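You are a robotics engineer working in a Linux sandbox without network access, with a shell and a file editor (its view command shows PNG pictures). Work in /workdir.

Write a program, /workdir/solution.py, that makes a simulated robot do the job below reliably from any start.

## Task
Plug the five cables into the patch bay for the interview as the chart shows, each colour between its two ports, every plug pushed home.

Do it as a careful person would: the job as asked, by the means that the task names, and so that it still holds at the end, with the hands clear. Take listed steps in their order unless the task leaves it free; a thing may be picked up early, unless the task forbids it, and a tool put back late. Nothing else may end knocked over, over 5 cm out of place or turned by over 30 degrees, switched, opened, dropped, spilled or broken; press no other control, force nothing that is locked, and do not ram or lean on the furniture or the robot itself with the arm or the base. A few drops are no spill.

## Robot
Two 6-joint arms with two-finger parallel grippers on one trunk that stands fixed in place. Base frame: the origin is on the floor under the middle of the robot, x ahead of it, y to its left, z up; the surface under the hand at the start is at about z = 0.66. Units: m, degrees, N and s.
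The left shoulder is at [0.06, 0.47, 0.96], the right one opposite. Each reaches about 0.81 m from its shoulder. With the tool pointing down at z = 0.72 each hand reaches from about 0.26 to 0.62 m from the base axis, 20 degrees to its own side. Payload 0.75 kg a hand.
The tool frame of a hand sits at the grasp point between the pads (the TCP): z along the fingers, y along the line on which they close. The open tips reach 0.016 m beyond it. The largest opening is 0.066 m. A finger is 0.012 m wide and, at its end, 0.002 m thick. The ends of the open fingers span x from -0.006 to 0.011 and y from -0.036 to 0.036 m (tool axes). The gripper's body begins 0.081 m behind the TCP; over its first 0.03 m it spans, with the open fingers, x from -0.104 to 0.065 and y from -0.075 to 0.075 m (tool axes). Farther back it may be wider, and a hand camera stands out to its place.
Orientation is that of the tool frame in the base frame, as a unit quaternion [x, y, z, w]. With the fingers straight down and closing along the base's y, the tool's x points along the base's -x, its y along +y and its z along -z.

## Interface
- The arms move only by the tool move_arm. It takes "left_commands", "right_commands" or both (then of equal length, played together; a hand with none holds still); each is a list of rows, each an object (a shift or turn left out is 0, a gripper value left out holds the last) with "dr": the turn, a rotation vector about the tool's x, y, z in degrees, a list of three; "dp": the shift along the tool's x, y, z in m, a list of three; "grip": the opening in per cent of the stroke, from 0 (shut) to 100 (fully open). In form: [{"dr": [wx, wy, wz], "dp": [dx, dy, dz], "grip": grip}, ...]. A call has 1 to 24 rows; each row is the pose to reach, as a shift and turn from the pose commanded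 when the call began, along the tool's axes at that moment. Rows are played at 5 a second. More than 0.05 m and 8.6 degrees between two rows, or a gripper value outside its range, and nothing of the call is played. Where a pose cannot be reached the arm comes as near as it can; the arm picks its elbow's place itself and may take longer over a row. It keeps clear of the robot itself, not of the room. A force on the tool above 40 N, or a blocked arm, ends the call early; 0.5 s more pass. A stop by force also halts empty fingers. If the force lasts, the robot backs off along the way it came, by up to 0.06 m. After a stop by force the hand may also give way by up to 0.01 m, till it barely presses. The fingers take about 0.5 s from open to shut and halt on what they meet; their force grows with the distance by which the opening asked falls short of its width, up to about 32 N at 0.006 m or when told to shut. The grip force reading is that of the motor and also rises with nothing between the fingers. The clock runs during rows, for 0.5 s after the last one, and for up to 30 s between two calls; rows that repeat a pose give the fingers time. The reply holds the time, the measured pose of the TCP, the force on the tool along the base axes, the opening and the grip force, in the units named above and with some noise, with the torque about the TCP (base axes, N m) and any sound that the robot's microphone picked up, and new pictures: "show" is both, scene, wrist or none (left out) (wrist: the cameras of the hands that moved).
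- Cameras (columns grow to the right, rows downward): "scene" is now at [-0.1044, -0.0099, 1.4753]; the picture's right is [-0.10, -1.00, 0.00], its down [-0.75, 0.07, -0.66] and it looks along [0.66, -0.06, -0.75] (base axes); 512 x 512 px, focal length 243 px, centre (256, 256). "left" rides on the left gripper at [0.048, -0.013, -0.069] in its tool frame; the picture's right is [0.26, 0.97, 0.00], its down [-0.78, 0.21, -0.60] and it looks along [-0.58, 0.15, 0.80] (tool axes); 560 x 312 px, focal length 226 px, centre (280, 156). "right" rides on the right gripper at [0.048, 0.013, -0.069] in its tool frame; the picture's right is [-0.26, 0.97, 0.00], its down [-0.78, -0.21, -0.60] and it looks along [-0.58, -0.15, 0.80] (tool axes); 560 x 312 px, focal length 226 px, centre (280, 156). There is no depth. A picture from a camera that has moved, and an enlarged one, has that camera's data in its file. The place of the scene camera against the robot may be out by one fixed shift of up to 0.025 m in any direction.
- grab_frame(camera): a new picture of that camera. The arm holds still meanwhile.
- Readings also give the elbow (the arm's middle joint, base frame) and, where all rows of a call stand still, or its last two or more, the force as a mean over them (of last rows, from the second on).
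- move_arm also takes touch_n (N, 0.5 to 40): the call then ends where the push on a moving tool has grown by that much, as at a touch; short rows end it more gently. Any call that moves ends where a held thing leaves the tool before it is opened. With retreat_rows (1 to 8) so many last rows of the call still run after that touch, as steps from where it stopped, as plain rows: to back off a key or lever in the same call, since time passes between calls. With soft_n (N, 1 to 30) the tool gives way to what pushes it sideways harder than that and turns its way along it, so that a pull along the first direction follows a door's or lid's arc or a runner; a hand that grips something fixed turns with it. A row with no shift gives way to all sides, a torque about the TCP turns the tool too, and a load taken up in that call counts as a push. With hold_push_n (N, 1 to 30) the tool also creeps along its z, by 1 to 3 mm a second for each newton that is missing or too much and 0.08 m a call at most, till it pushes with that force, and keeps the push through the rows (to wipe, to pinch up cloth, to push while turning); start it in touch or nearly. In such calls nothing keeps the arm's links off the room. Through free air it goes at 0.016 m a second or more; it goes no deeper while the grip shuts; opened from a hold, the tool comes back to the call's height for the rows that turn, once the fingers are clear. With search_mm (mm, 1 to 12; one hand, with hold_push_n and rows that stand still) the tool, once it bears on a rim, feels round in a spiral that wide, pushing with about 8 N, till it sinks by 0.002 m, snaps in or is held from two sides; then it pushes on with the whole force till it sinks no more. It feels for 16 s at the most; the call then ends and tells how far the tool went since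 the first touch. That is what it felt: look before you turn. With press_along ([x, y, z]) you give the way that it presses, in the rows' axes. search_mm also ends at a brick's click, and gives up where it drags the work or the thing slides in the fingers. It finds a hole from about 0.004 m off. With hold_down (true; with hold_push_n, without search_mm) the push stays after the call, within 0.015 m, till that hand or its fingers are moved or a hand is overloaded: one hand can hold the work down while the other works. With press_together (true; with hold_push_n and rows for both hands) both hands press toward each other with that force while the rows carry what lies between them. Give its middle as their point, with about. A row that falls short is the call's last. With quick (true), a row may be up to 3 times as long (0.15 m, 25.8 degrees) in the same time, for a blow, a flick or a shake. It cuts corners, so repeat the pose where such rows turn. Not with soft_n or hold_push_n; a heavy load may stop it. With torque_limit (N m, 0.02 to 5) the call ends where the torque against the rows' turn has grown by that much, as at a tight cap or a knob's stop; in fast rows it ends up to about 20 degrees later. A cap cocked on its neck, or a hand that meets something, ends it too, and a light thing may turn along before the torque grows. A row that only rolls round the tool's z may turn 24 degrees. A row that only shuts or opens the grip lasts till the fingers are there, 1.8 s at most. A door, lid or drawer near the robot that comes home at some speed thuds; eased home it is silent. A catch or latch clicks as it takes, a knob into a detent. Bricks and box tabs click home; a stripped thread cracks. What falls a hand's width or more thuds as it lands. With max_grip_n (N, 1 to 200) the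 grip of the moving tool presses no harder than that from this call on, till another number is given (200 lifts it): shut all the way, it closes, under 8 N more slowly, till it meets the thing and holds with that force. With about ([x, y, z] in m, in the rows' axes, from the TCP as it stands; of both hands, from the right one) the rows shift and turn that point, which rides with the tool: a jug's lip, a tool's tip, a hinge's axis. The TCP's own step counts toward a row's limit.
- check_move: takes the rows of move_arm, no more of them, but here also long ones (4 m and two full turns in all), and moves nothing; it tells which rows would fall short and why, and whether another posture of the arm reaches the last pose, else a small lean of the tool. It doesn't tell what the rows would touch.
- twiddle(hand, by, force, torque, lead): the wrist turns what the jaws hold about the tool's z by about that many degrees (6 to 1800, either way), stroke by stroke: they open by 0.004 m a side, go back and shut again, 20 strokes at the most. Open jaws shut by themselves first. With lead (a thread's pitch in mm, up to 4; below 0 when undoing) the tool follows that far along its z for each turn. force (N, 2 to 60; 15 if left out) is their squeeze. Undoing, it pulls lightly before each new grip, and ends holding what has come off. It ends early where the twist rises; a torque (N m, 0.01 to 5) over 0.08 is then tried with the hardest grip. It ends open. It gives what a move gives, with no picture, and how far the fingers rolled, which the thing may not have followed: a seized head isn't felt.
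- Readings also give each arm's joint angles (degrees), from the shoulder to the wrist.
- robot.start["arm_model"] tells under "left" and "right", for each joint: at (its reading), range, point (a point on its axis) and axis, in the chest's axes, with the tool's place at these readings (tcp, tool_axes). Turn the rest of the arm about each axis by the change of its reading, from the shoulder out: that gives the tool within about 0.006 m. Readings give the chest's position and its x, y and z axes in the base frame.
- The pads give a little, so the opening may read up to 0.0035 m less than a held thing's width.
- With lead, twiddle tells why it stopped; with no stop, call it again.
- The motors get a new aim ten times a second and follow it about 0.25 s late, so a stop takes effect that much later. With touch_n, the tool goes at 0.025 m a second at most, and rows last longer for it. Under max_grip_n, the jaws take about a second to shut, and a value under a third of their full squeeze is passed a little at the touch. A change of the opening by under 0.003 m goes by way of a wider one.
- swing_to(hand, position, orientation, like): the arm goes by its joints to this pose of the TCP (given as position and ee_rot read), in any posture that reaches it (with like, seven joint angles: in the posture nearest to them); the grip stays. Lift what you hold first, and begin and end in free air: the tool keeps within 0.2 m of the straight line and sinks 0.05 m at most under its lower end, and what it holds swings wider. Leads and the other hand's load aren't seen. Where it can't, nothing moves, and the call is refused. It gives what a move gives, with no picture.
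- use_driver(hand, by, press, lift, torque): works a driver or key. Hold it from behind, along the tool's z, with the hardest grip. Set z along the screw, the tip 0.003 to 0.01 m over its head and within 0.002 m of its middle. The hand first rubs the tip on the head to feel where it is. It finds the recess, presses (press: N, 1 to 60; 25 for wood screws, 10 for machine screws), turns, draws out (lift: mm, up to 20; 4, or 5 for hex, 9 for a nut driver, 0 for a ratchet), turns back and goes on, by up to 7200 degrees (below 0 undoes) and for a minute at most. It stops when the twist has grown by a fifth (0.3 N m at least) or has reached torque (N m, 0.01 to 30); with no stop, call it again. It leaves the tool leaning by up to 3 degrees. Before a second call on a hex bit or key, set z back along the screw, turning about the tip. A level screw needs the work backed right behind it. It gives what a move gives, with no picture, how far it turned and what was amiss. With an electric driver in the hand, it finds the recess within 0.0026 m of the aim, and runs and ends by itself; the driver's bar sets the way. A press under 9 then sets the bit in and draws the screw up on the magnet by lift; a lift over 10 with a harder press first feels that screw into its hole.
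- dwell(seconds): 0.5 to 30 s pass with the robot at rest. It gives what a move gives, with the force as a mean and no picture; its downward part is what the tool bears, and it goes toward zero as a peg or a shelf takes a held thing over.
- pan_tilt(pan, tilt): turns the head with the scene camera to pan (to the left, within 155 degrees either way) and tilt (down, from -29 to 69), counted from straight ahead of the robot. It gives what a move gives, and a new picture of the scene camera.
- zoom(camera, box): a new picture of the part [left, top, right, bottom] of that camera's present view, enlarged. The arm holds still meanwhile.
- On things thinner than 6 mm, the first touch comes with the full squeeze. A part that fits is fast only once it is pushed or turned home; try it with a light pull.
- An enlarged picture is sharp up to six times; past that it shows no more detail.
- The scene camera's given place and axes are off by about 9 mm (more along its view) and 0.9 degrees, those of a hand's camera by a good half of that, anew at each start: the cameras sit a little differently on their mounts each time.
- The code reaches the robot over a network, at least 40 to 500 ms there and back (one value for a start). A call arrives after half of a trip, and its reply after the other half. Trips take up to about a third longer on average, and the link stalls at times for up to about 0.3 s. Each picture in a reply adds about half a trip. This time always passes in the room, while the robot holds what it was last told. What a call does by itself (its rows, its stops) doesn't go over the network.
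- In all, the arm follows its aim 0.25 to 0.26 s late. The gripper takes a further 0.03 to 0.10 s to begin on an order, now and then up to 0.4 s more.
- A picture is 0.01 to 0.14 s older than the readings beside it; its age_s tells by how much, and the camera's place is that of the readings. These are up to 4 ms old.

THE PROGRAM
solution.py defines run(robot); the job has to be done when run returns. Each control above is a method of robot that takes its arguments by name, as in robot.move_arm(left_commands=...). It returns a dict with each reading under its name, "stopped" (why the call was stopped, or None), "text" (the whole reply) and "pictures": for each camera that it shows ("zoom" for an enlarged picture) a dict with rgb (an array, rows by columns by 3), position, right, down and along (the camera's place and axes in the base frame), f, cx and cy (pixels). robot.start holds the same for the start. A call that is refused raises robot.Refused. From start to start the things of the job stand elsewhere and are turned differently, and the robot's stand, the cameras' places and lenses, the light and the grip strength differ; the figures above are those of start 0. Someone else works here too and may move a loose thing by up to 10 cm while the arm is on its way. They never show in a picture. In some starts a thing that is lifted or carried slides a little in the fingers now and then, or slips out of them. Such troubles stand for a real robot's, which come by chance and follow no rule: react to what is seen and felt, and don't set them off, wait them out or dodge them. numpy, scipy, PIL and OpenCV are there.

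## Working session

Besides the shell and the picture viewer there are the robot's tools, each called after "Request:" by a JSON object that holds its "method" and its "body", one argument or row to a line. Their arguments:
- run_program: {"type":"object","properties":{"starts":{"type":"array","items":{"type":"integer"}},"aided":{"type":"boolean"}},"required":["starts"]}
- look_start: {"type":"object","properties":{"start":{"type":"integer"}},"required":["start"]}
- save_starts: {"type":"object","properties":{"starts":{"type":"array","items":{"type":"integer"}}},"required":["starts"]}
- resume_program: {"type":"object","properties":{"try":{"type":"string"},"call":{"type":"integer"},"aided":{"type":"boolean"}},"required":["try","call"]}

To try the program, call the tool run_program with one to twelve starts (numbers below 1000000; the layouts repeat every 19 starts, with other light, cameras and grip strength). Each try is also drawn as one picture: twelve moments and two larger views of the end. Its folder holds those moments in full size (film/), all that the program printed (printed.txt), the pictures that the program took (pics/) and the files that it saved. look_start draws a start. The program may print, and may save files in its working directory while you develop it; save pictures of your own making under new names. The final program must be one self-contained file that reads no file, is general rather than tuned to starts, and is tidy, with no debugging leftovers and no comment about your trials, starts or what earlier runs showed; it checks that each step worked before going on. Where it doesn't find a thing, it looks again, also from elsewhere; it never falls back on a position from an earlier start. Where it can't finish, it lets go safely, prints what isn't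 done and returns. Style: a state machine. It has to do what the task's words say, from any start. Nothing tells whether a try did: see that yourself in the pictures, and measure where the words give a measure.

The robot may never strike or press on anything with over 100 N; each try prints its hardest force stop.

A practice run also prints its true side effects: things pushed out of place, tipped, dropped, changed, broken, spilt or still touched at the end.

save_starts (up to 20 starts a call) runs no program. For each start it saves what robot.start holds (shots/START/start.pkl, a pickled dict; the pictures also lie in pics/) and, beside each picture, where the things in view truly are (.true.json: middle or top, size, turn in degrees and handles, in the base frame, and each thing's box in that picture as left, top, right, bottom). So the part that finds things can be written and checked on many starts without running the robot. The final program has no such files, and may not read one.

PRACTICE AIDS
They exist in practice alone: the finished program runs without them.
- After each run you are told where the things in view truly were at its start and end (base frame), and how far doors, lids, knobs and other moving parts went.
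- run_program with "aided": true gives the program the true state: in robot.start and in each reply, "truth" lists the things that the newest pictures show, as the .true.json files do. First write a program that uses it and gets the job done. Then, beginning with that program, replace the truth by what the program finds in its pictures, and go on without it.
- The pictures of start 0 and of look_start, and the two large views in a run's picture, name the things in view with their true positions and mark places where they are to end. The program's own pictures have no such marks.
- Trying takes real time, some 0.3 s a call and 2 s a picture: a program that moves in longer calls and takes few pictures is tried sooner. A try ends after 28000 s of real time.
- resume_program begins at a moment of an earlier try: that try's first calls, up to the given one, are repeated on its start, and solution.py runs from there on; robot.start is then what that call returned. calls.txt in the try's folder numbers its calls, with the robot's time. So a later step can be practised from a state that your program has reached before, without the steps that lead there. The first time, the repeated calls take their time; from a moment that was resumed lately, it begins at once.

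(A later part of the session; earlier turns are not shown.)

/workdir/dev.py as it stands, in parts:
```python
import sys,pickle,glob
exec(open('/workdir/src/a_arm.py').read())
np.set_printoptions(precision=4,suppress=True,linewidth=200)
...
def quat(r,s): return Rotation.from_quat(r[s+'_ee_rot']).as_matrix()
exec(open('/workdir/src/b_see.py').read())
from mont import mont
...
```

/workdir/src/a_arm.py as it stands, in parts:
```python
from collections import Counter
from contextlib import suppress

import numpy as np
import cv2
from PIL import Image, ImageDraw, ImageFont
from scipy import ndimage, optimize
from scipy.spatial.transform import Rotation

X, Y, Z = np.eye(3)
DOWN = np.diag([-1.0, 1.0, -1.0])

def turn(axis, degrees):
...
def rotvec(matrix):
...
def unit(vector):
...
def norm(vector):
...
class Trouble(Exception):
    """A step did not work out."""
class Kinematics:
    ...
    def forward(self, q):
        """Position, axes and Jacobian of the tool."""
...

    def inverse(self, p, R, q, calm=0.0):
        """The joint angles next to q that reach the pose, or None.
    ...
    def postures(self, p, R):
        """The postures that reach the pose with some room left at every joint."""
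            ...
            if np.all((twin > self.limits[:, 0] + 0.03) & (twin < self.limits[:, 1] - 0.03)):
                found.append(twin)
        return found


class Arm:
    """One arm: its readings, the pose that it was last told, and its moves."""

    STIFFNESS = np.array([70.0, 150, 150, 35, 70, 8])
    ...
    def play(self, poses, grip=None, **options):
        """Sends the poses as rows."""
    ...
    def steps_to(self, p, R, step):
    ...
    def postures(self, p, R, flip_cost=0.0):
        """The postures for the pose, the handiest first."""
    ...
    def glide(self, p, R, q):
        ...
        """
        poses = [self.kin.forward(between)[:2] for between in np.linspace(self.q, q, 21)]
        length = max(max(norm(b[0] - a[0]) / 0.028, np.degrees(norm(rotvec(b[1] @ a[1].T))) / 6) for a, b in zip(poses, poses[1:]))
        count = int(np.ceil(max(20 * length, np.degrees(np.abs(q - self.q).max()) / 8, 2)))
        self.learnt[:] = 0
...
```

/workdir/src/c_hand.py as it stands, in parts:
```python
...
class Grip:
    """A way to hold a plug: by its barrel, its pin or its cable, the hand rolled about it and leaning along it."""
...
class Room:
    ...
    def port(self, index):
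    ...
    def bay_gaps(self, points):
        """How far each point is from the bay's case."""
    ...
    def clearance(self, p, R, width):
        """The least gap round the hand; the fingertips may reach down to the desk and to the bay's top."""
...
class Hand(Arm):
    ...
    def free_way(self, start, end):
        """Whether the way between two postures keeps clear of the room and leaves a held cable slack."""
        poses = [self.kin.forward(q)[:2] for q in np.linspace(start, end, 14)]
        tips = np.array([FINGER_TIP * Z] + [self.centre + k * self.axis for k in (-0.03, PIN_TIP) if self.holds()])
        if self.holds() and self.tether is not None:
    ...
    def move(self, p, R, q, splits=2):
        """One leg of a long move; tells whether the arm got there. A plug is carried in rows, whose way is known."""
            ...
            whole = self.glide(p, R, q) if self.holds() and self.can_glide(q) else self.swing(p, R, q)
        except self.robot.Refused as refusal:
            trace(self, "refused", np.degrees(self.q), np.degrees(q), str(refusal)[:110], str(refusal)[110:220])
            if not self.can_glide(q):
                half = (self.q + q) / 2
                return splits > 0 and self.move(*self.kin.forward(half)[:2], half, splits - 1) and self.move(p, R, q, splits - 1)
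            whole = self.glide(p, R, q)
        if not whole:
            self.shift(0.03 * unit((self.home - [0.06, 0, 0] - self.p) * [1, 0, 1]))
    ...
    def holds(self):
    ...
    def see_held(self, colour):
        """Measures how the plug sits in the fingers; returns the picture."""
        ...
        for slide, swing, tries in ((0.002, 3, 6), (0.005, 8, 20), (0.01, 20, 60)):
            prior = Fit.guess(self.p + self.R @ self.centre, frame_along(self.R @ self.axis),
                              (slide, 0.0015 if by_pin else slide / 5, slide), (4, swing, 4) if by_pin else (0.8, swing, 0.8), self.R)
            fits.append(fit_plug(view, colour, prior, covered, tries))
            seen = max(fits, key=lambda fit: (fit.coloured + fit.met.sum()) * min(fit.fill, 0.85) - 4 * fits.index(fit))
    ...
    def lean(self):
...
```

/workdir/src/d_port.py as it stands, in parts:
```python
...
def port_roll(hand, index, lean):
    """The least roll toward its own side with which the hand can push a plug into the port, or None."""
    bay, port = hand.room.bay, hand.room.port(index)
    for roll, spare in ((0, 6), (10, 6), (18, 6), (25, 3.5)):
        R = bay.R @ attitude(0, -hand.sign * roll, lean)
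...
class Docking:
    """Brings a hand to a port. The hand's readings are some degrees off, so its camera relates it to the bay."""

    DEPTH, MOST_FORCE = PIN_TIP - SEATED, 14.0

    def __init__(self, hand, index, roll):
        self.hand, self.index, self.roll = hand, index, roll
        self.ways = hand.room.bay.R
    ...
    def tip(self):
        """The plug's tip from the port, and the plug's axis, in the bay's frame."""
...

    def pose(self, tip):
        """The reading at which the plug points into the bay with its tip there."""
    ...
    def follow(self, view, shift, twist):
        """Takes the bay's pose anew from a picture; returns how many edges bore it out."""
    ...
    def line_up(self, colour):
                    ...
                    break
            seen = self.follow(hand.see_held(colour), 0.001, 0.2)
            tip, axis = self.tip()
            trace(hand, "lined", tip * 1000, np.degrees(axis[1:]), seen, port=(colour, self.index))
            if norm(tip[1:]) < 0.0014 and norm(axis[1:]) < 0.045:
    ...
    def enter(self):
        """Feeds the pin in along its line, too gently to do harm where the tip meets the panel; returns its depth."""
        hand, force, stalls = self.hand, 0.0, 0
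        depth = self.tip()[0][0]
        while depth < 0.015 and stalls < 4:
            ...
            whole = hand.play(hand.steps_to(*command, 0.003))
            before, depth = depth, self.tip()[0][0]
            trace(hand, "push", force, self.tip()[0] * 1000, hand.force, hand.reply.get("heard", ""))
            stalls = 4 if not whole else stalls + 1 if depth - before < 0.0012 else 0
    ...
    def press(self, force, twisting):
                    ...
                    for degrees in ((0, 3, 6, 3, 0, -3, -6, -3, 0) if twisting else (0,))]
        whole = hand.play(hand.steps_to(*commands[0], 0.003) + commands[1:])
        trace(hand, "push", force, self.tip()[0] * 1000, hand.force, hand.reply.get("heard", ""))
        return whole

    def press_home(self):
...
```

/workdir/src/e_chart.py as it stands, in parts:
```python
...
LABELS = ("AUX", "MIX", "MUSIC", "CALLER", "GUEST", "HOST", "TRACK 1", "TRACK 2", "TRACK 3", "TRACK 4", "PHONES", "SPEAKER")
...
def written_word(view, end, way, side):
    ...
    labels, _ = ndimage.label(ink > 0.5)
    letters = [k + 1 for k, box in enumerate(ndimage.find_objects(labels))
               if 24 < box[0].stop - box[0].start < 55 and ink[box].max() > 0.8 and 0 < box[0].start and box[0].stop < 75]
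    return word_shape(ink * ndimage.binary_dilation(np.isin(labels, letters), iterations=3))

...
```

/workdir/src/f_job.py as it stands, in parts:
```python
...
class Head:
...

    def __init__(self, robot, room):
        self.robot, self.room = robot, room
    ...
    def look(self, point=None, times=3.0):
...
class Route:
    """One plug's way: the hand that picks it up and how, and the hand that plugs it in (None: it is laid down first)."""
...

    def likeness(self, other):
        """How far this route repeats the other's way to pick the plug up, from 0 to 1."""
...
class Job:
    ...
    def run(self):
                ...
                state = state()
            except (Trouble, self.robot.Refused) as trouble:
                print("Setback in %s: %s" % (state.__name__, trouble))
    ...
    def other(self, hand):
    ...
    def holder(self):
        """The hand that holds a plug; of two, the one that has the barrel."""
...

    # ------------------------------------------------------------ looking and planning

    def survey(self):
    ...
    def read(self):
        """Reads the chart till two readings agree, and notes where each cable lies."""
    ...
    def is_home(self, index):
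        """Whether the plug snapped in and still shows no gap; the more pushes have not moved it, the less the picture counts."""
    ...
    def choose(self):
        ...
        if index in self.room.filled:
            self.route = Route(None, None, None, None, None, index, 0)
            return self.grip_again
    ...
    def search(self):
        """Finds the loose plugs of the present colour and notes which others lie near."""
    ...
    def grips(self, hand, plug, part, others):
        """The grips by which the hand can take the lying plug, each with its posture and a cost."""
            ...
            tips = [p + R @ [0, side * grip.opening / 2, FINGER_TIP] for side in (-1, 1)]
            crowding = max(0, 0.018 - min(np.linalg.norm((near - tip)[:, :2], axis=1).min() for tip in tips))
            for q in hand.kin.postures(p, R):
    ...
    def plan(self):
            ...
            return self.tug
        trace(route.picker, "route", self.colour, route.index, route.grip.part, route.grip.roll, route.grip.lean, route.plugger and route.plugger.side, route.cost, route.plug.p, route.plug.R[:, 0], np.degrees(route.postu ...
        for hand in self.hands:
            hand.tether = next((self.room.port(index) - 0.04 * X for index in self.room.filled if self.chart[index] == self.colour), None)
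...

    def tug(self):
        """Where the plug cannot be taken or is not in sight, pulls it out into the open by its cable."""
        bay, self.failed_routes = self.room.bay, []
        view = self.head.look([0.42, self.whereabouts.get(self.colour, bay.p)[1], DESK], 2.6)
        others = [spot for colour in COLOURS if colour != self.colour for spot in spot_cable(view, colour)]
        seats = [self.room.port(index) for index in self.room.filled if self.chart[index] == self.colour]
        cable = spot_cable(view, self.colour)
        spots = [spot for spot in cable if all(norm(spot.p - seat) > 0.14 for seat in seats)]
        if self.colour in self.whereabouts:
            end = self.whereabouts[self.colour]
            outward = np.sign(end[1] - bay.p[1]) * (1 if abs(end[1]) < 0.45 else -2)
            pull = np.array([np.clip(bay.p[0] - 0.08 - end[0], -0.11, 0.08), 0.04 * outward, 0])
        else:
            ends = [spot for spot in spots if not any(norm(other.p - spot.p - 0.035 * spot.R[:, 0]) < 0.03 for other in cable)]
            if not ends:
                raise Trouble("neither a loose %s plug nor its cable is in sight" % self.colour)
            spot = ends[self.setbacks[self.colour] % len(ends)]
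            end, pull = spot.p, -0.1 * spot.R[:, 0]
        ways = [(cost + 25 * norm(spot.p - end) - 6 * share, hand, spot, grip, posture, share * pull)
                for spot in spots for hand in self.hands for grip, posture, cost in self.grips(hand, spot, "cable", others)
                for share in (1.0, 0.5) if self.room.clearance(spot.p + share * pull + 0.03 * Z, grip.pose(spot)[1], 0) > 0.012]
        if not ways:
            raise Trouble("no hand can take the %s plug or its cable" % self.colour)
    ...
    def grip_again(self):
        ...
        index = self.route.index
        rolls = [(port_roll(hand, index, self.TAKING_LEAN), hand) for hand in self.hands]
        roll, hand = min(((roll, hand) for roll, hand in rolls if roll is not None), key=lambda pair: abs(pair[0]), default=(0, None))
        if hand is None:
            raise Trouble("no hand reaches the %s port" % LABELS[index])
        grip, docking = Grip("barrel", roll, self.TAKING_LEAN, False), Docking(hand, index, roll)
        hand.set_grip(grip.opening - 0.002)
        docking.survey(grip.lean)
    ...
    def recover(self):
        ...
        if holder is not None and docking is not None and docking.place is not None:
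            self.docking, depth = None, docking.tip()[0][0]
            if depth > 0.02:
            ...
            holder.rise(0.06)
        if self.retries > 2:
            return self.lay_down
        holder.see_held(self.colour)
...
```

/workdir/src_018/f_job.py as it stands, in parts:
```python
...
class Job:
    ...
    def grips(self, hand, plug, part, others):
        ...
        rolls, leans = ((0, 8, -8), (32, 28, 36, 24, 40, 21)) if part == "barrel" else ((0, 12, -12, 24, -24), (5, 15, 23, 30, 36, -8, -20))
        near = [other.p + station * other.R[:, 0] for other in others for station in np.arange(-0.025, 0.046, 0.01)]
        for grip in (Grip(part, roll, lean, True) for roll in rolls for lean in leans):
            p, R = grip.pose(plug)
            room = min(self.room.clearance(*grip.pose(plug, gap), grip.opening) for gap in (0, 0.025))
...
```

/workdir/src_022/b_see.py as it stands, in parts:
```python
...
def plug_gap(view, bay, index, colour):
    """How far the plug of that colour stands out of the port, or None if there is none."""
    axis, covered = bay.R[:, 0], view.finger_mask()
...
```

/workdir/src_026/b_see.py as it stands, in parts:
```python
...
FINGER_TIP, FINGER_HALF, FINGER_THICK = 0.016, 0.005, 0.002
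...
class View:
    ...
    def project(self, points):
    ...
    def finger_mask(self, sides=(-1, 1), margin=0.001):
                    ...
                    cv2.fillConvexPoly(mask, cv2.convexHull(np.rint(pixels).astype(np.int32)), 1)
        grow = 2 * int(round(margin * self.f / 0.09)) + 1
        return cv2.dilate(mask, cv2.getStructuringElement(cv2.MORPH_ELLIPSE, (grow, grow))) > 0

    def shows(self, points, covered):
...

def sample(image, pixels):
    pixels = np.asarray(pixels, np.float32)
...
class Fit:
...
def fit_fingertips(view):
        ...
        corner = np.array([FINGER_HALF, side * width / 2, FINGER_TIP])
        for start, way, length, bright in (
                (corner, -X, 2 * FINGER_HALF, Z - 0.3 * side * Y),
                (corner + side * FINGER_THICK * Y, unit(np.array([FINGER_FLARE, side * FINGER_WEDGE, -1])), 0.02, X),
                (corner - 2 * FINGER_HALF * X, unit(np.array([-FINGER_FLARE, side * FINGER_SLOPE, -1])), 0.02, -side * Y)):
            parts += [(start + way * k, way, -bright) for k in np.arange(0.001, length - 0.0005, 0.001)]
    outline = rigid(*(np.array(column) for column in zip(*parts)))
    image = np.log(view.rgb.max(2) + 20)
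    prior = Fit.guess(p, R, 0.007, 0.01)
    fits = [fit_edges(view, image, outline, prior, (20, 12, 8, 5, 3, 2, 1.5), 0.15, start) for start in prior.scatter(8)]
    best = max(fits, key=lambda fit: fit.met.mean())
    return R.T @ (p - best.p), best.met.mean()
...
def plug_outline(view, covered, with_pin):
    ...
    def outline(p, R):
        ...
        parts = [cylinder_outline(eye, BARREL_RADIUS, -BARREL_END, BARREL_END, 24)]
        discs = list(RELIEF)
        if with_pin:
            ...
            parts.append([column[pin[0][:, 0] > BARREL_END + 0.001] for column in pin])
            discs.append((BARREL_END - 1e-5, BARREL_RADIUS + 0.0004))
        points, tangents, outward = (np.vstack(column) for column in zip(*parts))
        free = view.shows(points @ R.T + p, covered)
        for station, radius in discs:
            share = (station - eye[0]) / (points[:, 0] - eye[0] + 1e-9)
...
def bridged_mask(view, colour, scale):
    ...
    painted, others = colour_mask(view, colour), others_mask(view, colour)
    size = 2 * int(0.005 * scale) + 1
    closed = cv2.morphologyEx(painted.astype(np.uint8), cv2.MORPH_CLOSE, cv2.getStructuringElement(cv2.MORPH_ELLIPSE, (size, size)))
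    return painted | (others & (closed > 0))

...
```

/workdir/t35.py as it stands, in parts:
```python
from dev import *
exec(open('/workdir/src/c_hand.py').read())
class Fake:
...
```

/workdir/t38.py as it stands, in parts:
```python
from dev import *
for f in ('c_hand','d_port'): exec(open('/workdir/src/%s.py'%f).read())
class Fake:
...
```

View /workdir/m.png

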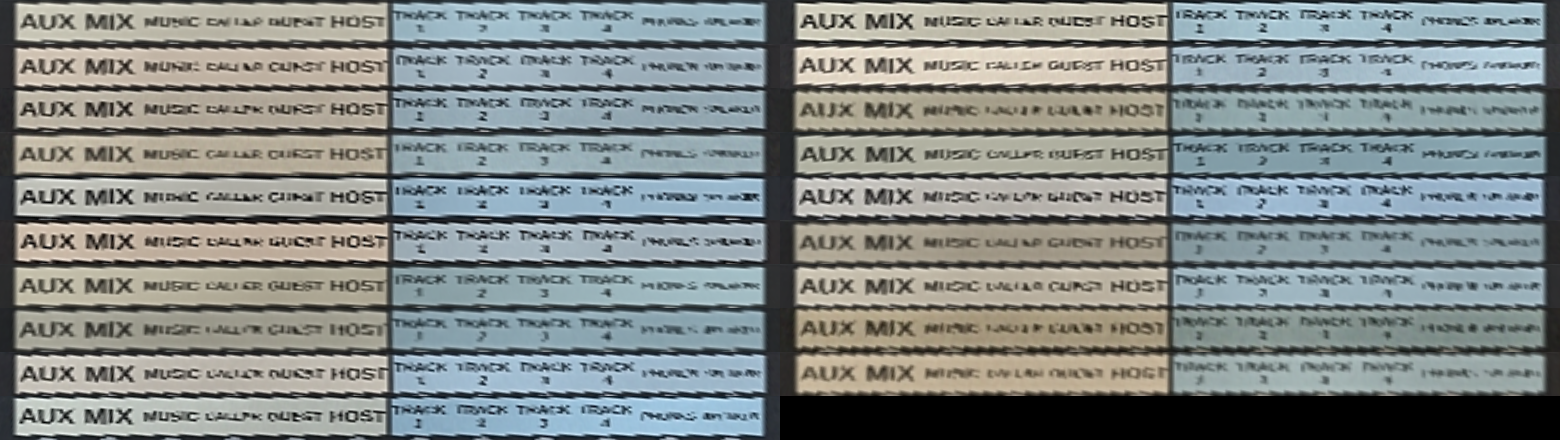

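```bash
cd /workdir; awk 'length>120 && !/trace\(/ {print FILENAME":"FNR": "$0}' src/[a-d]_*.py src/e_chart.py src/f_job.py | sed 's/src\///; s/:  */: /2' | cut -c1-190
```

```text
a_arm.py:192:         length = max(max(norm(b[0] - a[0]) / 0.028, np.degrees(norm(rotvec(b[1] @ a[1].T))) / 6) for a, b in zip(poses, poses[1:]))
a_arm.py:195:         whole = self.play([self.kin.forward(between)[:2] for between in np.linspace(self.q, q, count + 1)[1:-1]] + [(p, R)])
b_see.py:166:                 (corner - 2 * FINGER_HALF * X, unit(np.array([-FINGER_FLARE, side * FINGER_SLOPE, -1])), 0.02, -side * Y)):
b_see.py:171:     fits = [fit_edges(view, image, outline, prior, (20, 12, 8, 5, 3, 2, 1.5), 0.15, start) for start in prior.scatter(8)]
b_see.py:369:     return ndimage.binary_dilation(np.any([colour_mask(view, other) for other in COLOURS if other != colour], axis=0), iterations=2)
b_see.py:376:     closed = cv2.morphologyEx(painted.astype(np.uint8), cv2.MORPH_CLOSE, cv2.getStructuringElement(cv2.MORPH_ELLIPSE, (size, size)))
b_see.py:384:     points = np.array([fit.p + x * axis + y * across for x in np.linspace(-0.009, 0.012, 8) for y in np.linspace(-0.0052, 0.0052, 5)])
b_see.py:488:     """How far the plug of that colour stands out of the port, or None if there is none. Other cables may hide part of it."""
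b_see.py:492:     priors = [Fit.guess(seat - gap * axis, bay.R, (0.004, 0.0006, 0.0003), (0.5, 1, 1.5), bay.R) for gap in np.arange(0, 0.025, 0.004)]
c_hand.py:31:         for distance, aside, upright in ((0.16, 0.0, 0), (0.12, 0.0, 0), (0.14, 0.0, 25), (0.2, 0.02, 0), (0.12, -0.02, 25)):
c_hand.py:59:         sections = [(0.005, width / 2 + 0.002, 0.016), (0.008, width / 2 + 0.009, 0.0), (0.011, width / 2 + 0.015, -0.015),
c_hand.py:86:         """A picture, or an enlarged one round the point. The arm settles on after a move, so its pose is renewed from the camera's."""
c_hand.py:119:         gaps = np.array([(self.room.clearance(p, R, self.width), self.room.bay_gaps(tips @ R.T + p).min()) for p, R in poses])
c_hand.py:130:                 return splits > 0 and self.move(*self.kin.forward(half)[:2], half, splits - 1) and self.move(p, R, q, splits - 1)
c_hand.py:148:                 postures = [min(self.kin.postures(*pose), key=lambda q: norm(q - (self.q if pose is here else end)), default=None)
c_hand.py:226:                               (slide, 0.0015 if by_pin else slide / 5, slide), (4, swing, 4) if by_pin else (0.8, swing, 0.8), self.R)
d_port.py:13:             if shoulder.max() < np.degrees(hand.kin.limits[1, 1]) - spare and elbow.min() > 42 and abs(wrist).min() > 14:
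d_port.py:57:         """Finds the bay from above, a little toward its middle, where the ports can be told apart; returns its place."""
d_port.py:59:         for ahead, share, height in ((-0.095, 0.7, 0.12), (-0.125, 0.45, 0.115), (-0.065, 0.45, 0.145), (-0.11, 1.0, 0.14)):
d_port.py:78:         reaches = np.maximum(1.5, view.scale(port) * np.r_[min(2 * shift, 0.005), np.geomspace(min(1.4 * shift, 0.0035), 0.0005, 5)])
d_port.py:80:         fits = [fit_edges(view, bay_image(view), outline, prior, reaches, 0.8, start) for start in prior.scatter(6 + int(6000 * shift))]
e_chart.py:6: LABELS = ("AUX", "MIX", "MUSIC", "CALLER", "GUEST", "HOST", "TRACK 1", "TRACK 2", "TRACK 3", "TRACK 4", "PHONES", "SPEAKER")
e_chart.py:50:                if 24 < box[0].stop - box[0].start < 55 and ink[box].max() > 0.8 and 0 < box[0].start and box[0].stop < 75]
f_job.py:35:     return Fit(np.r_[fit.p[:2], DESK + PORT_HEIGHT], turn(Z, np.degrees(np.arctan2(-fit.R[0, 1], fit.R[1, 1]))), fit.doubt)
f_job.py:39:     """One plug's way: the hand that picks it up and how, and the hand that plugs it in (None: it is laid down first)."""
f_job.py:47:         if other.picker is not self.picker or other.grip.part != self.grip.part or norm(other.plug.p - self.plug.p) > 0.015:
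f_job.py:140:         """Whether the plug snapped in and still shows no gap; the more pushes have not moved it, the less the picture counts."""
f_job.py:141:         limit = 0.003 + 0.0015 * self.idle_pushes[index] if index in self.snapped else 0.001 if self.idle_pushes[index] > 2 else -np.inf
f_job.py:147:                  if not self.is_home(index) and self.setbacks[colour] < self.PATIENCE and self.pushes[index] < self.PATIENCE]
f_job.py:169:         seats = [self.room.port(index) - SEATED * axis for index in self.room.filled if self.chart[index] == self.colour]
f_job.py:172:                 if all(norm(unit(seat - view.origin) - unit(plug.p - view.origin)) * norm(seat - view.origin) > slack for seat in seats)]
f_job.py:204:         near = np.array([other.p + station * other.R[:, 0] for other in others for station in np.arange(-0.025, 0.046, 0.01)] + [-X])
f_job.py:222:         """The ways to bring the plug to one of the ports. A cable's outer plug goes first: its mate then swings into the gap."""
f_job.py:228:                 rolls = {lean: port_roll(hand, index, lean) for lean in {grip.lean for grip, _, _ in grips if grip.part == "barrel"}}
f_job.py:231:                     plugger, roll, extra = (hand, rolls[grip.lean], 0) if grip.part == "barrel" else (partner, partner_roll, 1.5)
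f_job.py:240:         ports = [index for index, colour in self.chart.items() if colour == self.colour and index not in self.room.filled]
f_job.py:242:         routes = [route for plug in plugs for route in self.routes(plug, self.others + [p for p in plugs if p is not plug], ports)]
f_job.py:243:         self.route = route = min(routes, key=lambda route: route.cost + 3 * sum(map(route.likeness, self.failed_routes)), default=None)
f_job.py:248:             hand.tether = next((self.room.port(index) - 0.04 * X for index in self.room.filled if self.chart[index] == self.colour), None)
f_job.py:292:             ends = [spot for spot in spots if not any(norm(other.p - spot.p - 0.035 * spot.R[:, 0]) < 0.03 for other in cable)]
f_job.py:298:                 for spot in spots for hand in self.hands for grip, posture, cost in self.grips(hand, spot, "cable", others)
f_job.py:299:                 for share in (1.0, 0.5) if self.room.clearance(spot.p + share * pull + 0.03 * Z, grip.pose(spot)[1], 0) > 0.012]
f_job.py:319:         return self.lay_down if not 15 < hand.lean() < 48 or port_roll(hand, index, hand.lean()) is None else self.approach
f_job.py:350:             free = sample(bare, view.project(spot + np.array([[-0.012 * X, 0.012 * X, 0.035 * X]]))).min() / view.scale(spot)
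f_job.py:355:         spots = [np.array([x, y, DESK + 0.011]) for x in np.arange(0.335, 0.5, 0.015) for y in np.arange(-0.44, 0.45, 0.015)]
f_job.py:358:             if self.room.clearance(p + 0.06 * Z, R, 0.03) > 0.012 and any(abs(q[4]) > 0.2 and q[2] > 0.6 for q in hand.postures(p, R)):
f_job.py:406:         roll, hand = min(((roll, hand) for roll, hand in rolls if roll is not None), key=lambda pair: abs(pair[0]), default=(0, None))
f_job.py:463:         missing = ["the %s plug at %s" % (colour, LABELS[index]) for index, colour in self.chart.items() if not self.is_home(index)]
```

```bash
cd /workdir; cat > ed1.py <<'EOF'
def sub(p,*pairs):
    s=open(p).read()
    for a,b in pairs:
        assert s.count(a)==1,(p,a,s.count(a)); s=s.replace(a,b)
    open(p,'w').write(s)
EOF
python - <<'EOF'
from ed1 import sub
sub('src/a_arm.py',
('''from collections import Counter
''','''"""Plugs five patch cables into a patch bay as the chart on the wall shows.

The scene camera reads the chart, finds the plugs and checks each one in its port. The arms are too soft to be
steered by their readings alone, so the hands' cameras guide every grasp and every insertion. Job is the state machine.
"""
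from collections import Counter
'''),
('''import numpy as np
import cv2
''','''import cv2
import numpy as np
'''),
('''X, Y, Z = np.eye(3)
''','''# ---------------------------------------------------------------- the arms

X, Y, Z = np.eye(3)
'''),
('''        poses = [self.kin.forward(between)[:2] for between in np.linspace(self.q, q, 21)]
        length = max(max(norm(b[0] - a[0]) / 0.028, np.degrees(norm(rotvec(b[1] @ a[1].T))) / 6) for a, b in zip(poses, poses[1:]))
''','''        poses = self.kin.way(self.q, q, 20)
        length = max(max(norm(b[0] - a[0]) / 0.028, np.degrees(norm(rotvec(b[1] @ a[1].T))) / 6)
                     for a, b in zip(poses, poses[1:]))
'''),
('''self.play([self.kin.forward(between)[:2] for between in np.linspace(self.q, q, count + 1)[1:-1]] + [(p, R)])''',
 '''self.play(self.kin.way(self.q, q, count)[1:-1] + [(p, R)])'''),
('''    def inverse(self, p, R, q, calm=0.0):''','''    def way(self, start, end, steps):
        """The tool's poses while all joints turn evenly from one posture to the other."""
        return [self.forward(q)[:2] for q in np.linspace(start, end, steps + 1)]

    def inverse(self, p, R, q, calm=0.0):'''))
sub('src/b_see.py',
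('''        grow = 2 * int(round(margin * self.f / 0.09)) + 1
        return cv2.dilate(mask, cv2.getStructuringElement(cv2.MORPH_ELLIPSE, (grow, grow))) > 0
''','''        return cv2.dilate(mask, disc(round(margin * self.f / 0.09))) > 0
'''),
('''def sample(image, pixels):''','''def disc(radius):
    return cv2.getStructuringElement(cv2.MORPH_ELLIPSE, (2 * int(radius) + 1,) * 2)


def sample(image, pixels):'''),
('''        for start, way, length, bright in (
                (corner, -X, 2 * FINGER_HALF, Z - 0.3 * side * Y),
                (corner + side * FINGER_THICK * Y, unit(np.array([FINGER_FLARE, side * FINGER_WEDGE, -1])), 0.02, X),
                (corner - 2 * FINGER_HALF * X, unit(np.array([-FINGER_FLARE, side * FINGER_SLOPE, -1])), 0.02, -side * Y)):
''','''        outer, inner = unit(np.array([[FINGER_FLARE, side * FINGER_WEDGE, -1], [-FINGER_FLARE, side * FINGER_SLOPE, -1]]))
        for start, way, length, bright in ((corner, -X, 2 * FINGER_HALF, Z - 0.3 * side * Y),
                                           (corner + side * FINGER_THICK * Y, outer, 0.02, X),
                                           (corner - 2 * FINGER_HALF * X, inner, 0.02, -side * Y)):
'''.replace("outer, inner = unit(np.array([[FINGER_FLARE, side * FINGER_WEDGE, -1], [-FINGER_FLARE, side * FINGER_SLOPE, -1]]))",
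 "outer = unit(np.array([FINGER_FLARE, side * FINGER_WEDGE, -1]))\n        inner = unit(np.array([-FINGER_FLARE, side * FINGER_SLOPE, -1]))")),
('''    prior = Fit.guess(p, R, 0.007, 0.01)
    fits = [fit_edges(view, image, outline, prior, (20, 12, 8, 5, 3, 2, 1.5), 0.15, start) for start in prior.scatter(8)]
''','''    prior, reaches = Fit.guess(p, R, 0.007, 0.01), (20, 12, 8, 5, 3, 2, 1.5)
    fits = [fit_edges(view, image, outline, prior, reaches, 0.15, start) for start in prior.scatter(8)]
'''),
('''    return ndimage.binary_dilation(np.any([colour_mask(view, other) for other in COLOURS if other != colour], axis=0), iterations=2)
''','''    """The pixels of the cables of all other colours."""
    others = np.any([colour_mask(view, other) for other in COLOURS if other != colour], axis=0)
    return ndimage.binary_dilation(others, iterations=2)
'''),
('''    size = 2 * int(0.005 * scale) + 1
    closed = cv2.morphologyEx(painted.astype(np.uint8), cv2.MORPH_CLOSE, cv2.getStructuringElement(cv2.MORPH_ELLIPSE, (size, size)))
''','''    closed = cv2.morphologyEx(painted.astype(np.uint8), cv2.MORPH_CLOSE, disc(0.005 * scale))
'''),
('''    points = np.array([fit.p + x * axis + y * across for x in np.linspace(-0.009, 0.012, 8) for y in np.linspace(-0.0052, 0.0052, 5)])
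''','''    points = np.array([fit.p + x * axis + y * across
                       for x in np.linspace(-0.009, 0.012, 8) for y in np.linspace(-0.0052, 0.0052, 5)])
'''),
('''or None if there is none. Other cables may hide part of it."""''','''or None if there is none."""'''),
('''    priors = [Fit.guess(seat - gap * axis, bay.R, (0.004, 0.0006, 0.0003), (0.5, 1, 1.5), bay.R) for gap in np.arange(0, 0.025, 0.004)]
''','''    priors = [Fit.guess(seat - gap * axis, bay.R, (0.004, 0.0006, 0.0003), (0.5, 1, 1.5), bay.R)
              for gap in np.arange(0, 0.025, 0.004)]
'''),
('''        for station, radius in discs:''','''        for station, radius in screens:'''),
('''        discs = list(RELIEF)''','''        screens = list(RELIEF)'''),
('''            discs.append(''','''            screens.append('''))
sub('src/c_hand.py',
('''        for distance, aside, upright in ((0.16, 0.0, 0), (0.12, 0.0, 0), (0.14, 0.0, 25), (0.2, 0.02, 0), (0.12, -0.02, 25)):''',
 '''        for distance, aside, upright in ((0.16, 0, 0), (0.12, 0, 0), (0.14, 0, 25), (0.2, 0.02, 0), (0.12, -0.02, 25)):'''),
('''        sections = [(0.005, width / 2 + 0.002, 0.016), (0.008, width / 2 + 0.009, 0.0), (0.011, width / 2 + 0.015, -0.015),
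                    (0.016, width / 2 + 0.038, -0.036), (0.016, width / 2 + 0.055, -0.05),
''','''        half = width / 2
        sections = [(0.005, half + 0.002, 0.016), (0.008, half + 0.009, 0.0), (0.011, half + 0.015, -0.015),
                    (0.016, half + 0.038, -0.036), (0.016, half + 0.055, -0.05),
'''),
('''        """A picture, or an enlarged one round the point. The arm settles on after a move, so its pose is renewed from the camera's."""
''','''        """A picture, or an enlarged one round the point.

        The arm settles on after a move, so its pose is renewed from the camera's.
        """
'''),
('''        poses = [self.kin.forward(q)[:2] for q in np.linspace(start, end, 14)]
''','''        poses, room = self.kin.way(start, end, 13), self.room
'''),
('''[(self.room.clearance(p, R, self.width), self.room.bay_gaps(tips @ R.T + p).min()) for p, R in poses]''',
 '''[(room.clearance(p, R, self.width), room.bay_gaps(tips @ R.T + p).min()) for p, R in poses]'''),
('''                half = (self.q + q) / 2
                return splits > 0 and self.move(*self.kin.forward(half)[:2], half, splits - 1) and self.move(p, R, q, splits - 1)
''','''                half = (self.q + q) / 2
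                legs = (*self.kin.forward(half)[:2], half), (p, R, q)
                return splits > 0 and all(self.move(*leg, splits - 1) for leg in legs)
'''),
('''                postures = [min(self.kin.postures(*pose), key=lambda q: norm(q - (self.q if pose is here else end)), default=None)
                            for pose in detour] + [end]
''','''                postures = [self.kin.posture_like(*pose, self.q if pose is here else end) for pose in detour] + [end]
'''),
('''            prior = Fit.guess(self.p + self.R @ self.centre, frame_along(self.R @ self.axis),
                              (slide, 0.0015 if by_pin else slide / 5, slide), (4, swing, 4) if by_pin else (0.8, swing, 0.8), self.R)
''','''            across, play = (0.0015, 4) if by_pin else (slide / 5, 0.8)
            prior = Fit.guess(self.p + self.R @ self.centre, frame_along(self.R @ self.axis),
                              (slide, across, slide), (play, swing, play), self.R)
'''))
sub('src/a_arm.py',
('''                found.append(twin)
        return found
''','''                found.append(twin)
        return found

    def posture_like(self, p, R, like):
        """Of the postures that reach the pose, the one next to like, or None."""
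        return min(self.postures(p, R), key=lambda q: norm(q - like), default=None)
'''))
sub('src/d_port.py',
('''    bay, port = hand.room.bay, hand.room.port(index)
''','''    bay, port, limit = hand.room.bay, hand.room.port(index), np.degrees(hand.kin.limits[1, 1])
'''),
('''np.degrees(hand.kin.limits[1, 1]) - spare''','''limit - spare'''),
('''    DEPTH, MOST_FORCE = PIN_TIP - SEATED, 14.0
''','''    DEPTH, MOST_FORCE = PIN_TIP - SEATED, 14.0
    # Places to look for the bay from: along its x, the share of the way from its middle to the port, and the height.
    LOOKOUTS = ((-0.095, 0.7, 0.12), (-0.125, 0.45, 0.115), (-0.065, 0.45, 0.145), (-0.11, 1.0, 0.14))
'''),
('''"""Finds the bay from above, a little toward its middle, where the ports can be told apart; returns its place."""''',
 '''"""Finds the bay from above, where the ports can be told apart; returns its place."""'''),
('''((-0.095, 0.7, 0.12), (-0.125, 0.45, 0.115), (-0.065, 0.45, 0.145), (-0.11, 1.0, 0.14)):''','''self.LOOKOUTS:'''),
('''        reaches = np.maximum(1.5, view.scale(port) * np.r_[min(2 * shift, 0.005), np.geomspace(min(1.4 * shift, 0.0035), 0.0005, 5)])
        outline = bay_outline(view, covered, port_place(self.index), hand.room.filled)
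        fits = [fit_edges(view, bay_image(view), outline, prior, reaches, 0.8, start) for start in prior.scatter(6 + int(6000 * shift))]
''','''        widest = min(2 * shift, 0.005)
        reaches = np.maximum(1.5, view.scale(port) * np.r_[widest, np.geomspace(0.7 * widest, 0.0005, 5)])
        image, outline = bay_image(view), bay_outline(view, covered, port_place(self.index), hand.room.filled)
        starts = prior.scatter(6 + int(6000 * shift))
        fits = [fit_edges(view, image, outline, prior, reaches, 0.8, start) for start in starts]
'''),
('''            seen = self.follow(hand.see_held(colour), 0.001, 0.2)''','''            self.follow(hand.see_held(colour), 0.001, 0.2)'''),
('''np.degrees(axis[1:]), seen, port=''','''np.degrees(axis[1:]), port='''),
('''        whole = hand.play(hand.steps_to(*commands[0], 0.003) + commands[1:])
        trace(hand, "push", force, self.tip()[0] * 1000, hand.force, hand.reply.get("heard", ""))
        return whole
''','''        return hand.play(hand.steps_to(*commands[0], 0.003) + commands[1:])
'''),
('''            before, depth = depth, self.tip()[0][0]
            stalls = stalls + 1''','''            trace(self.hand, "push", force, self.tip()[0] * 1000, self.hand.force, self.hand.reply.get("heard", ""))
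            before, depth = depth, self.tip()[0][0]
            stalls = stalls + 1'''),
('''        hand, force, stalls = self.hand, 0.0, 0
        depth = self.tip()[0][0]''','''        hand, force, stalls = self.hand, 0.0, 0
        depth = self.depth()'''),
('''            before, depth = depth, self.tip()[0][0]
            trace(hand, "push"''','''            before, depth = depth, self.depth()
            trace(hand, "push"'''),
('''    def pose(self, tip):''','''    def depth(self):
        return self.tip()[0][0]

    def pose(self, tip):'''))
s=open('src/d_port.py').read()
s=s.replace("self.tip()[0][0]","self.depth()").replace("        return self.depth()\n","        return self.tip()[0][0]\n"); open('src/d_port.py','w').write(s)
sub('src/e_chart.py',
('''LABELS = ("AUX", "MIX", "MUSIC", "CALLER", "GUEST", "HOST", "TRACK 1",''','''LABELS = ("AUX", "MIX", "MUSIC", "CALLER", "GUEST", "HOST",
          "TRACK 1",'''),
('''    letters = [k + 1 for k, box in enumerate(ndimage.find_objects(labels))
               if 24 < box[0].stop - box[0].start < 55 and ink[box].max() > 0.8 and 0 < box[0].start and box[0].stop < 75]
''','''    letters = [k + 1 for k, (rows, columns) in enumerate(ndimage.find_objects(labels))
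               if 0 < rows.start and rows.start + 24 < rows.stop < min(rows.start + 55, len(ink))
               and ink[rows, columns].max() > 0.8]
'''))
EOF
grep -n "Arm.reply\|\.reply\|\.force" src/[a-d]_*.py src/f_job.py | grep -v 'trace('
```

```text
src/a_arm.py:131:        self.reply = reply
src/a_arm.py:135:        self.force = np.array(reply[self.side + "_ft_force"])
```

```bash
cd /workdir; python - <<'EOF'
from ed1 import sub
sub('src/f_job.py',
('''    return Fit(np.r_[fit.p[:2], DESK + PORT_HEIGHT], turn(Z, np.degrees(np.arctan2(-fit.R[0, 1], fit.R[1, 1]))), fit.doubt)
''','''    yaw = np.degrees(np.arctan2(-fit.R[0, 1], fit.R[1, 1]))
    return Fit(np.r_[fit.p[:2], DESK + PORT_HEIGHT], turn(Z, yaw), fit.doubt)
'''),
('''    """One plug's way: the hand that picks it up and how, and the hand that plugs it in (None: it is laid down first)."""

    def __init__(self, plug, picker, grip, posture, plugger, index, cost):
        self.plug, self.picker, self.grip, self.posture = plug, picker, grip, posture
        self.plugger, self.index, self.cost = plugger, index, cost
''','''    """One plug's way: the port that it goes to, and the hand, grip and posture that pick it up."""

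    def __init__(self, index, plug=None, picker=None, grip=None, posture=None, cost=0.0):
        self.index, self.plug, self.cost = index, plug, cost
        self.picker, self.grip, self.posture = picker, grip, posture
'''),
('''        if other.picker is not self.picker or other.grip.part != self.grip.part or norm(other.plug.p - self.plug.p) > 0.015:
''','''        if other.picker is not self.picker or other.grip.part != self.grip.part or not self.same_plug(other):
'''),
('''    def likeness(self, other):''','''    def same_plug(self, other):
        return norm(other.plug.p - self.plug.p) < 0.015

    def likeness(self, other):'''),
('''            except (Trouble, self.robot.Refused) as trouble:''','''            except (Trouble, ValueError, self.robot.Refused) as trouble:'''),
('''    # ------------------------------------------------------------ looking and planning
''','''    def taken_ports(self):
        """Where a plug of the present colour already sits in the bay."""
        return [self.room.port(index) for index in self.room.filled if self.chart[index] == self.colour]

    # ------------------------------------------------------------ looking and planning
'''),
('''        """Whether the plug snapped in and still shows no gap; the more pushes have not moved it, the less the picture counts."""
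        limit = 0.003 + 0.0015 * self.idle_pushes[index] if index in self.snapped else 0.001 if self.idle_pushes[index] > 2 else -np.inf
        return index in self.room.filled and self.gaps[index] < limit
''','''        """Whether the plug snapped in and shows no gap. The more pushes did not move it, the less the picture counts."""
        if index not in self.room.filled:
            return False
        if index in self.snapped:
            return self.gaps[index] < 0.003 + 0.0015 * self.idle_pushes[index]
        return self.gaps[index] < 0.001 and self.idle_pushes[index] > 2
'''.replace("The more pushes did not move it, the less the picture counts.","Each push that did not move it widens the limit.")),
('''not self.is_home(index) and self.setbacks[colour] < self.PATIENCE and self.pushes[index] < self.PATIENCE]''',
 '''not self.is_home(index) and max(self.setbacks[colour], self.pushes[index]) < self.PATIENCE]'''),
('''Route(None, None, None, None, None, index, 0)''','''Route(index)'''),
('''        seats = [self.room.port(index) - SEATED * axis for index in self.room.filled if self.chart[index] == self.colour]
''','''        seats = [port - SEATED * axis - view.origin for port in self.taken_ports()]
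'''),
('''if all(norm(unit(seat - view.origin) - unit(plug.p - view.origin)) * norm(seat - view.origin) > slack for seat in seats)]''',
 '''if all(norm(seat - unit(plug.p - view.origin) * norm(seat)) > slack for seat in seats)]'''),
('''        near = np.array([other.p + station * other.R[:, 0] for other in others for station in np.arange(-0.025, 0.046, 0.01)] + [-X])
''','''        near = [other.p + station * other.R[:, 0] for other in others for station in np.arange(-0.025, 0.046, 0.01)]
        near = np.reshape(near, (-1, 3))
'''),
('''min(np.linalg.norm((near - tip)[:, :2], axis=1).min() for tip in tips))''','''min(np.linalg.norm((near - tip)[:, :2], axis=1).min(initial=1) for tip in tips))'''),
('''        """The ways to bring the plug to one of the ports. A cable's outer plug goes first: its mate then swings into the gap."""
''','''        """The ways to bring the plug to one of the ports.

        Taken by the barrel it goes straight in, taken by the pin it is handed over; else it has to be laid down first.
        A cable's outer plug goes first: its mate then swings into the gap.
        """
'''),
('''                rolls = {lean: port_roll(hand, index, lean) for lean in {grip.lean for grip, _, _ in grips if grip.part == "barrel"}}
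''','''                leans = {grip.lean for grip, _, _ in grips if grip.part == "barrel"}
                rolls = {lean: port_roll(hand, index, lean) for lean in leans}
'''),
('''                    plugger, roll, extra = (hand, rolls[grip.lean], 0) if grip.part == "barrel" else (partner, partner_roll, 1.5)
                    if roll is None:
                        plugger, roll, extra = None, 0, 9
                    else:
                        extra += 25 * max(0, norm(self.room.port(index) - plugger.kin.points[1]) - 0.68)
                    yield Route(plug, hand, grip, q, plugger, index, far + cost + extra + abs(roll) / 15)
''','''                    plugger, roll = (hand, rolls[grip.lean]) if grip.part == "barrel" else (partner, partner_roll)
                    stretch = max(0, norm(self.room.port(index) - plugger.kin.points[1]) - 0.68)
                    onward = 9 if roll is None else 1.5 * (plugger is partner) + 25 * stretch + abs(roll) / 15
                    yield Route(index, plug, hand, grip, q, far + cost + onward)
'''),
('''        ports = [index for index, colour in self.chart.items() if colour == self.colour and index not in self.room.filled]
        plugs = self.search()
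        routes = [route for plug in plugs for route in self.routes(plug, self.others + [p for p in plugs if p is not plug], ports)]
        self.route = route = min(routes, key=lambda route: route.cost + 3 * sum(map(route.likeness, self.failed_routes)), default=None)
        if route is None or sum(norm(failed.plug.p - route.plug.p) < 0.015 for failed in self.failed_routes) > 2:
            return self.tug
''','''        ports = [index for index in self.chart if self.chart[index] == self.colour and index not in self.room.filled]
        plugs, failed = self.search(), self.failed_routes
        routes = [route for plug in plugs
                  for route in self.routes(plug, self.others + [mate for mate in plugs if mate is not plug], ports)]
        self.route = min(routes, key=lambda route: route.cost + 3 * sum(map(route.likeness, failed)), default=None)
        if self.route is None or sum(map(self.route.same_plug, failed)) > 2:
            return self.tug
'''),
('''        trace(route.picker, "route", self.colour, route.index, route.grip.part, route.grip.roll, route.grip.lean, route.plugger and route.plugger.side, route.cost, route.plug.p, route.plug.R[:, 0], np.degrees(route.posture))
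''','''        trace(self.route.picker, "route", self.colour, self.route.index, self.route.grip.part, self.route.grip.roll, self.route.grip.lean, "-", self.route.cost, self.route.plug.p, self.route.plug.R[:, 0], np.degrees(self.route.posture))
'''),
('''next((self.room.port(index) - 0.04 * X for index in self.room.filled if self.chart[index] == self.colour), None)''',
 '''next((port - 0.04 * X for port in self.taken_ports()), None)'''),
('''    def tug(self):
        """Where the plug cannot be taken or is not in sight, pulls it out into the open by its cable."""
        bay, self.failed_routes = self.room.bay, []
        view = self.head.look([0.42, self.whereabouts.get(self.colour, bay.p)[1], DESK], 2.6)
        others = [spot for colour in COLOURS if colour != self.colour for spot in spot_cable(view, colour)]
        seats = [self.room.port(index) for index in self.room.filled if self.chart[index] == self.colour]
        cable = spot_cable(view, self.colour)
        spots = [spot for spot in cable if all(norm(spot.p - seat) > 0.14 for seat in seats)]
        if self.colour in self.whereabouts:
            end = self.whereabouts[self.colour]
            outward = np.sign(end[1] - bay.p[1]) * (1 if abs(end[1]) < 0.45 else -2)
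            pull = np.array([np.clip(bay.p[0] - 0.08 - end[0], -0.11, 0.08), 0.04 * outward, 0])
        else:
            ends = [spot for spot in spots if not any(norm(other.p - spot.p - 0.035 * spot.R[:, 0]) < 0.03 for other in cable)]
            if not ends:
                raise Trouble("neither a loose %s plug nor its cable is in sight" % self.colour)
            spot = ends[self.setbacks[self.colour] % len(ends)]
            end, pull = spot.p, -0.1 * spot.R[:, 0]
        ways = [(cost + 25 * norm(spot.p - end) - 6 * share, hand, spot, grip, posture, share * pull)
                for spot in spots for hand in self.hands for grip, posture, cost in self.grips(hand, spot, "cable", others)
                for share in (1.0, 0.5) if self.room.clearance(spot.p + share * pull + 0.03 * Z, grip.pose(spot)[1], 0) > 0.012]
''','''    def loose_end(self, cable, spots):
        """Where the plug lies, or else where its cable goes out of sight, and the pull that brings it into the open."""
        if self.colour in self.whereabouts:
            end, bay = self.whereabouts[self.colour], self.room.bay
            outward = np.sign(end[1] - bay.p[1]) * (1 if abs(end[1]) < 0.45 else -2)
            return end, np.array([np.clip(bay.p[0] - 0.08 - end[0], -0.11, 0.08), 0.04 * outward, 0])
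        ends = [spot for spot in spots if all(norm(other.p - spot.p - 0.035 * spot.R[:, 0]) > 0.03 for other in cable)]
        if not ends:
            raise Trouble("neither a loose %s plug nor its cable is in sight" % self.colour)
        spot = ends[self.setbacks[self.colour] % len(ends)]
        return spot.p, -0.1 * spot.R[:, 0]

    def tug(self):
        """Where the plug cannot be taken or is not in sight, pulls it out into the open by its cable."""
        self.failed_routes = []
        view = self.head.look([0.42, self.whereabouts.get(self.colour, self.room.bay.p)[1], DESK], 2.6)
        others = [spot for colour in COLOURS if colour != self.colour for spot in spot_cable(view, colour)]
        cable = spot_cable(view, self.colour)
        spots = [spot for spot in cable if all(norm(spot.p - port) > 0.14 for port in self.taken_ports())]
        end, pull = self.loose_end(cable, spots)
        ways = [(cost + 25 * norm(spot.p - end) - 6 * share, hand, spot, grip, posture, share * pull)
                for spot in spots for hand in self.hands
                for grip, posture, cost in self.grips(hand, spot, "cable", others) for share in (1.0, 0.5)
                if self.room.clearance(spot.p + share * pull + 0.03 * Z, grip.pose(spot)[1], 0) > 0.012]
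'''),
('''        return self.lay_down if not 15 < hand.lean() < 48 or port_roll(hand, index, hand.lean()) is None else self.approach
''','''        usable = 15 < hand.lean() < 48 and port_roll(hand, index, hand.lean()) is not None
        return self.approach if usable else self.lay_down
'''),
('''            free = sample(bare, view.project(spot + np.array([[-0.012 * X, 0.012 * X, 0.035 * X]]))).min() / view.scale(spot)
''','''            free = sample(bare, view.project(spot + np.outer((-0.012, 0.012, 0.035), X)[None])).min() / view.scale(spot)
'''),
('''        spots = [np.array([x, y, DESK + 0.011]) for x in np.arange(0.335, 0.5, 0.015) for y in np.arange(-0.44, 0.45, 0.015)]
''','''        spots = [np.array([x, y, DESK + 0.011])
                 for x in np.arange(0.335, 0.5, 0.015) for y in np.arange(-0.44, 0.45, 0.015)]
'''),
('''            if self.room.clearance(p + 0.06 * Z, R, 0.03) > 0.012 and any(abs(q[4]) > 0.2 and q[2] > 0.6 for q in hand.postures(p, R)):
''','''            if (self.room.clearance(p + 0.06 * Z, R, 0.03) > 0.012
                    and any(abs(q[4]) > 0.2 and q[2] > 0.6 for q in hand.postures(p, R))):
'''),
('''        rolls = [(port_roll(hand, index, self.TAKING_LEAN), hand) for hand in self.hands]
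        roll, hand = min(((roll, hand) for roll, hand in rolls if roll is not None), key=lambda pair: abs(pair[0]), default=(0, None))
        if hand is None:
            raise Trouble("no hand reaches the %s port" % LABELS[index])
        grip, docking = Grip("barrel", roll, self.TAKING_LEAN, False), Docking(hand, index, roll)
''','''        rolls = {hand: port_roll(hand, index, self.TAKING_LEAN) for hand in self.hands}
        hand = min((hand for hand in rolls if rolls[hand] is not None), key=lambda hand: abs(rolls[hand]), default=None)
        if hand is None:
            raise Trouble("no hand reaches the %s port" % LABELS[index])
        grip, docking = Grip("barrel", rolls[hand], self.TAKING_LEAN, False), Docking(hand, index, rolls[hand])
'''),
('''docking.tip()[0][0]''','''docking.depth()'''),
('''        if self.retries > 2:
            return self.lay_down''','''        if self.retries > 2 and holder.holds():
            return self.lay_down'''),
('''        missing = ["the %s plug at %s" % (colour, LABELS[index]) for index, colour in self.chart.items() if not self.is_home(index)]
''','''        missing = ["the %s plug at %s" % (colour, LABELS[index])
                   for index, colour in self.chart.items() if not self.is_home(index)]
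'''))
sub('src/a_arm.py',('''        self.reply = reply
''','''        self.reply = reply  # trace(
'''),('''        self.force = np.array(reply[self.side + "_ft_force"])
''','''        self.force = np.array(reply[self.side + "_ft_force"])  # trace(
'''))
EOF
cat > final.py <<'EOF'
import ast,re,sys,builtins
s=''.join(open('/workdir/src/'+f).read() for f in 'a_arm.py b_see.py c_hand.py d_port.py e_chart.py f_job.py'.split())
s=''.join(l for l in s.splitlines(True) if 'trace(' not in l).replace(' as refusal:',':')
tree=ast.parse(s)
for i,l in enumerate(s.splitlines(),1):
    if len(l)>120 or l!=l.rstrip(): print('long',i,len(l),l[:70])
loads={n.id for n in ast.walk(tree) if isinstance(n,ast.Name) and isinstance(n.ctx,ast.Load)}
aloads={n.attr for n in ast.walk(tree) if isinstance(n,ast.Attribute) and isinstance(n.ctx,ast.Load)}
defined={n.id for n in ast.walk(tree) if isinstance(n,ast.Name) and isinstance(n.ctx,ast.Store)}|{n.name for n in ast.walk(tree) if isinstance(n,(ast.FunctionDef,ast.ClassDef,ast.ExceptHandler))}|{n.arg for n in ast.walk(tree) if isinstance(n,ast.arg)}|{(a.asname or a.name) for n in ast.walk(tree) if isinstance(n,(ast.Import,ast.ImportFrom)) for a in n.names}
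print('undefined',loads-defined-set(dir(builtins))); print('never used',defined-loads-aloads-{'_','__init__',None})
print('attrs never read',{n.attr for n in ast.walk(tree) if isinstance(n,ast.Attribute) and isinstance(n.ctx,ast.Store)}-aloads)
import symtable
def walk(t):
    for c in t.get_children(): walk(c)
    if t.get_type()=='function' or str(t.get_type()).endswith('FUNCTION'):
        for y in t.get_symbols():
            if y.is_global() and y.get_name() not in top and not hasattr(builtins,y.get_name()): print('unbound',t.get_name(),y.get_name())
T=symtable.symtable(s,'s','exec'); top={y.get_name() for y in T.get_symbols() if y.is_assigned() or y.is_imported() or y.is_namespace()}; walk(T)
for f in ast.walk(tree):
    if isinstance(f,ast.FunctionDef):
        st={n.id for n in ast.walk(f) if isinstance(n,ast.Name) and isinstance(n.ctx,ast.Store)}|{a.arg for a in f.args.args}
        ld={n.id for n in ast.walk(f) if isinstance(n,ast.Name) and isinstance(n.ctx,ast.Load)}
        if st-ld-{'_','self'}: print('unused in',f.name,st-ld-{'_','self'})
open(sys.argv[1],'w').write(s); print(len(s.splitlines()),'lines')
EOF
python final.py /tmp/final.py; sh build.sh
```

```text
undefined set()
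never used set()
attrs never read set()
1786 lines
```

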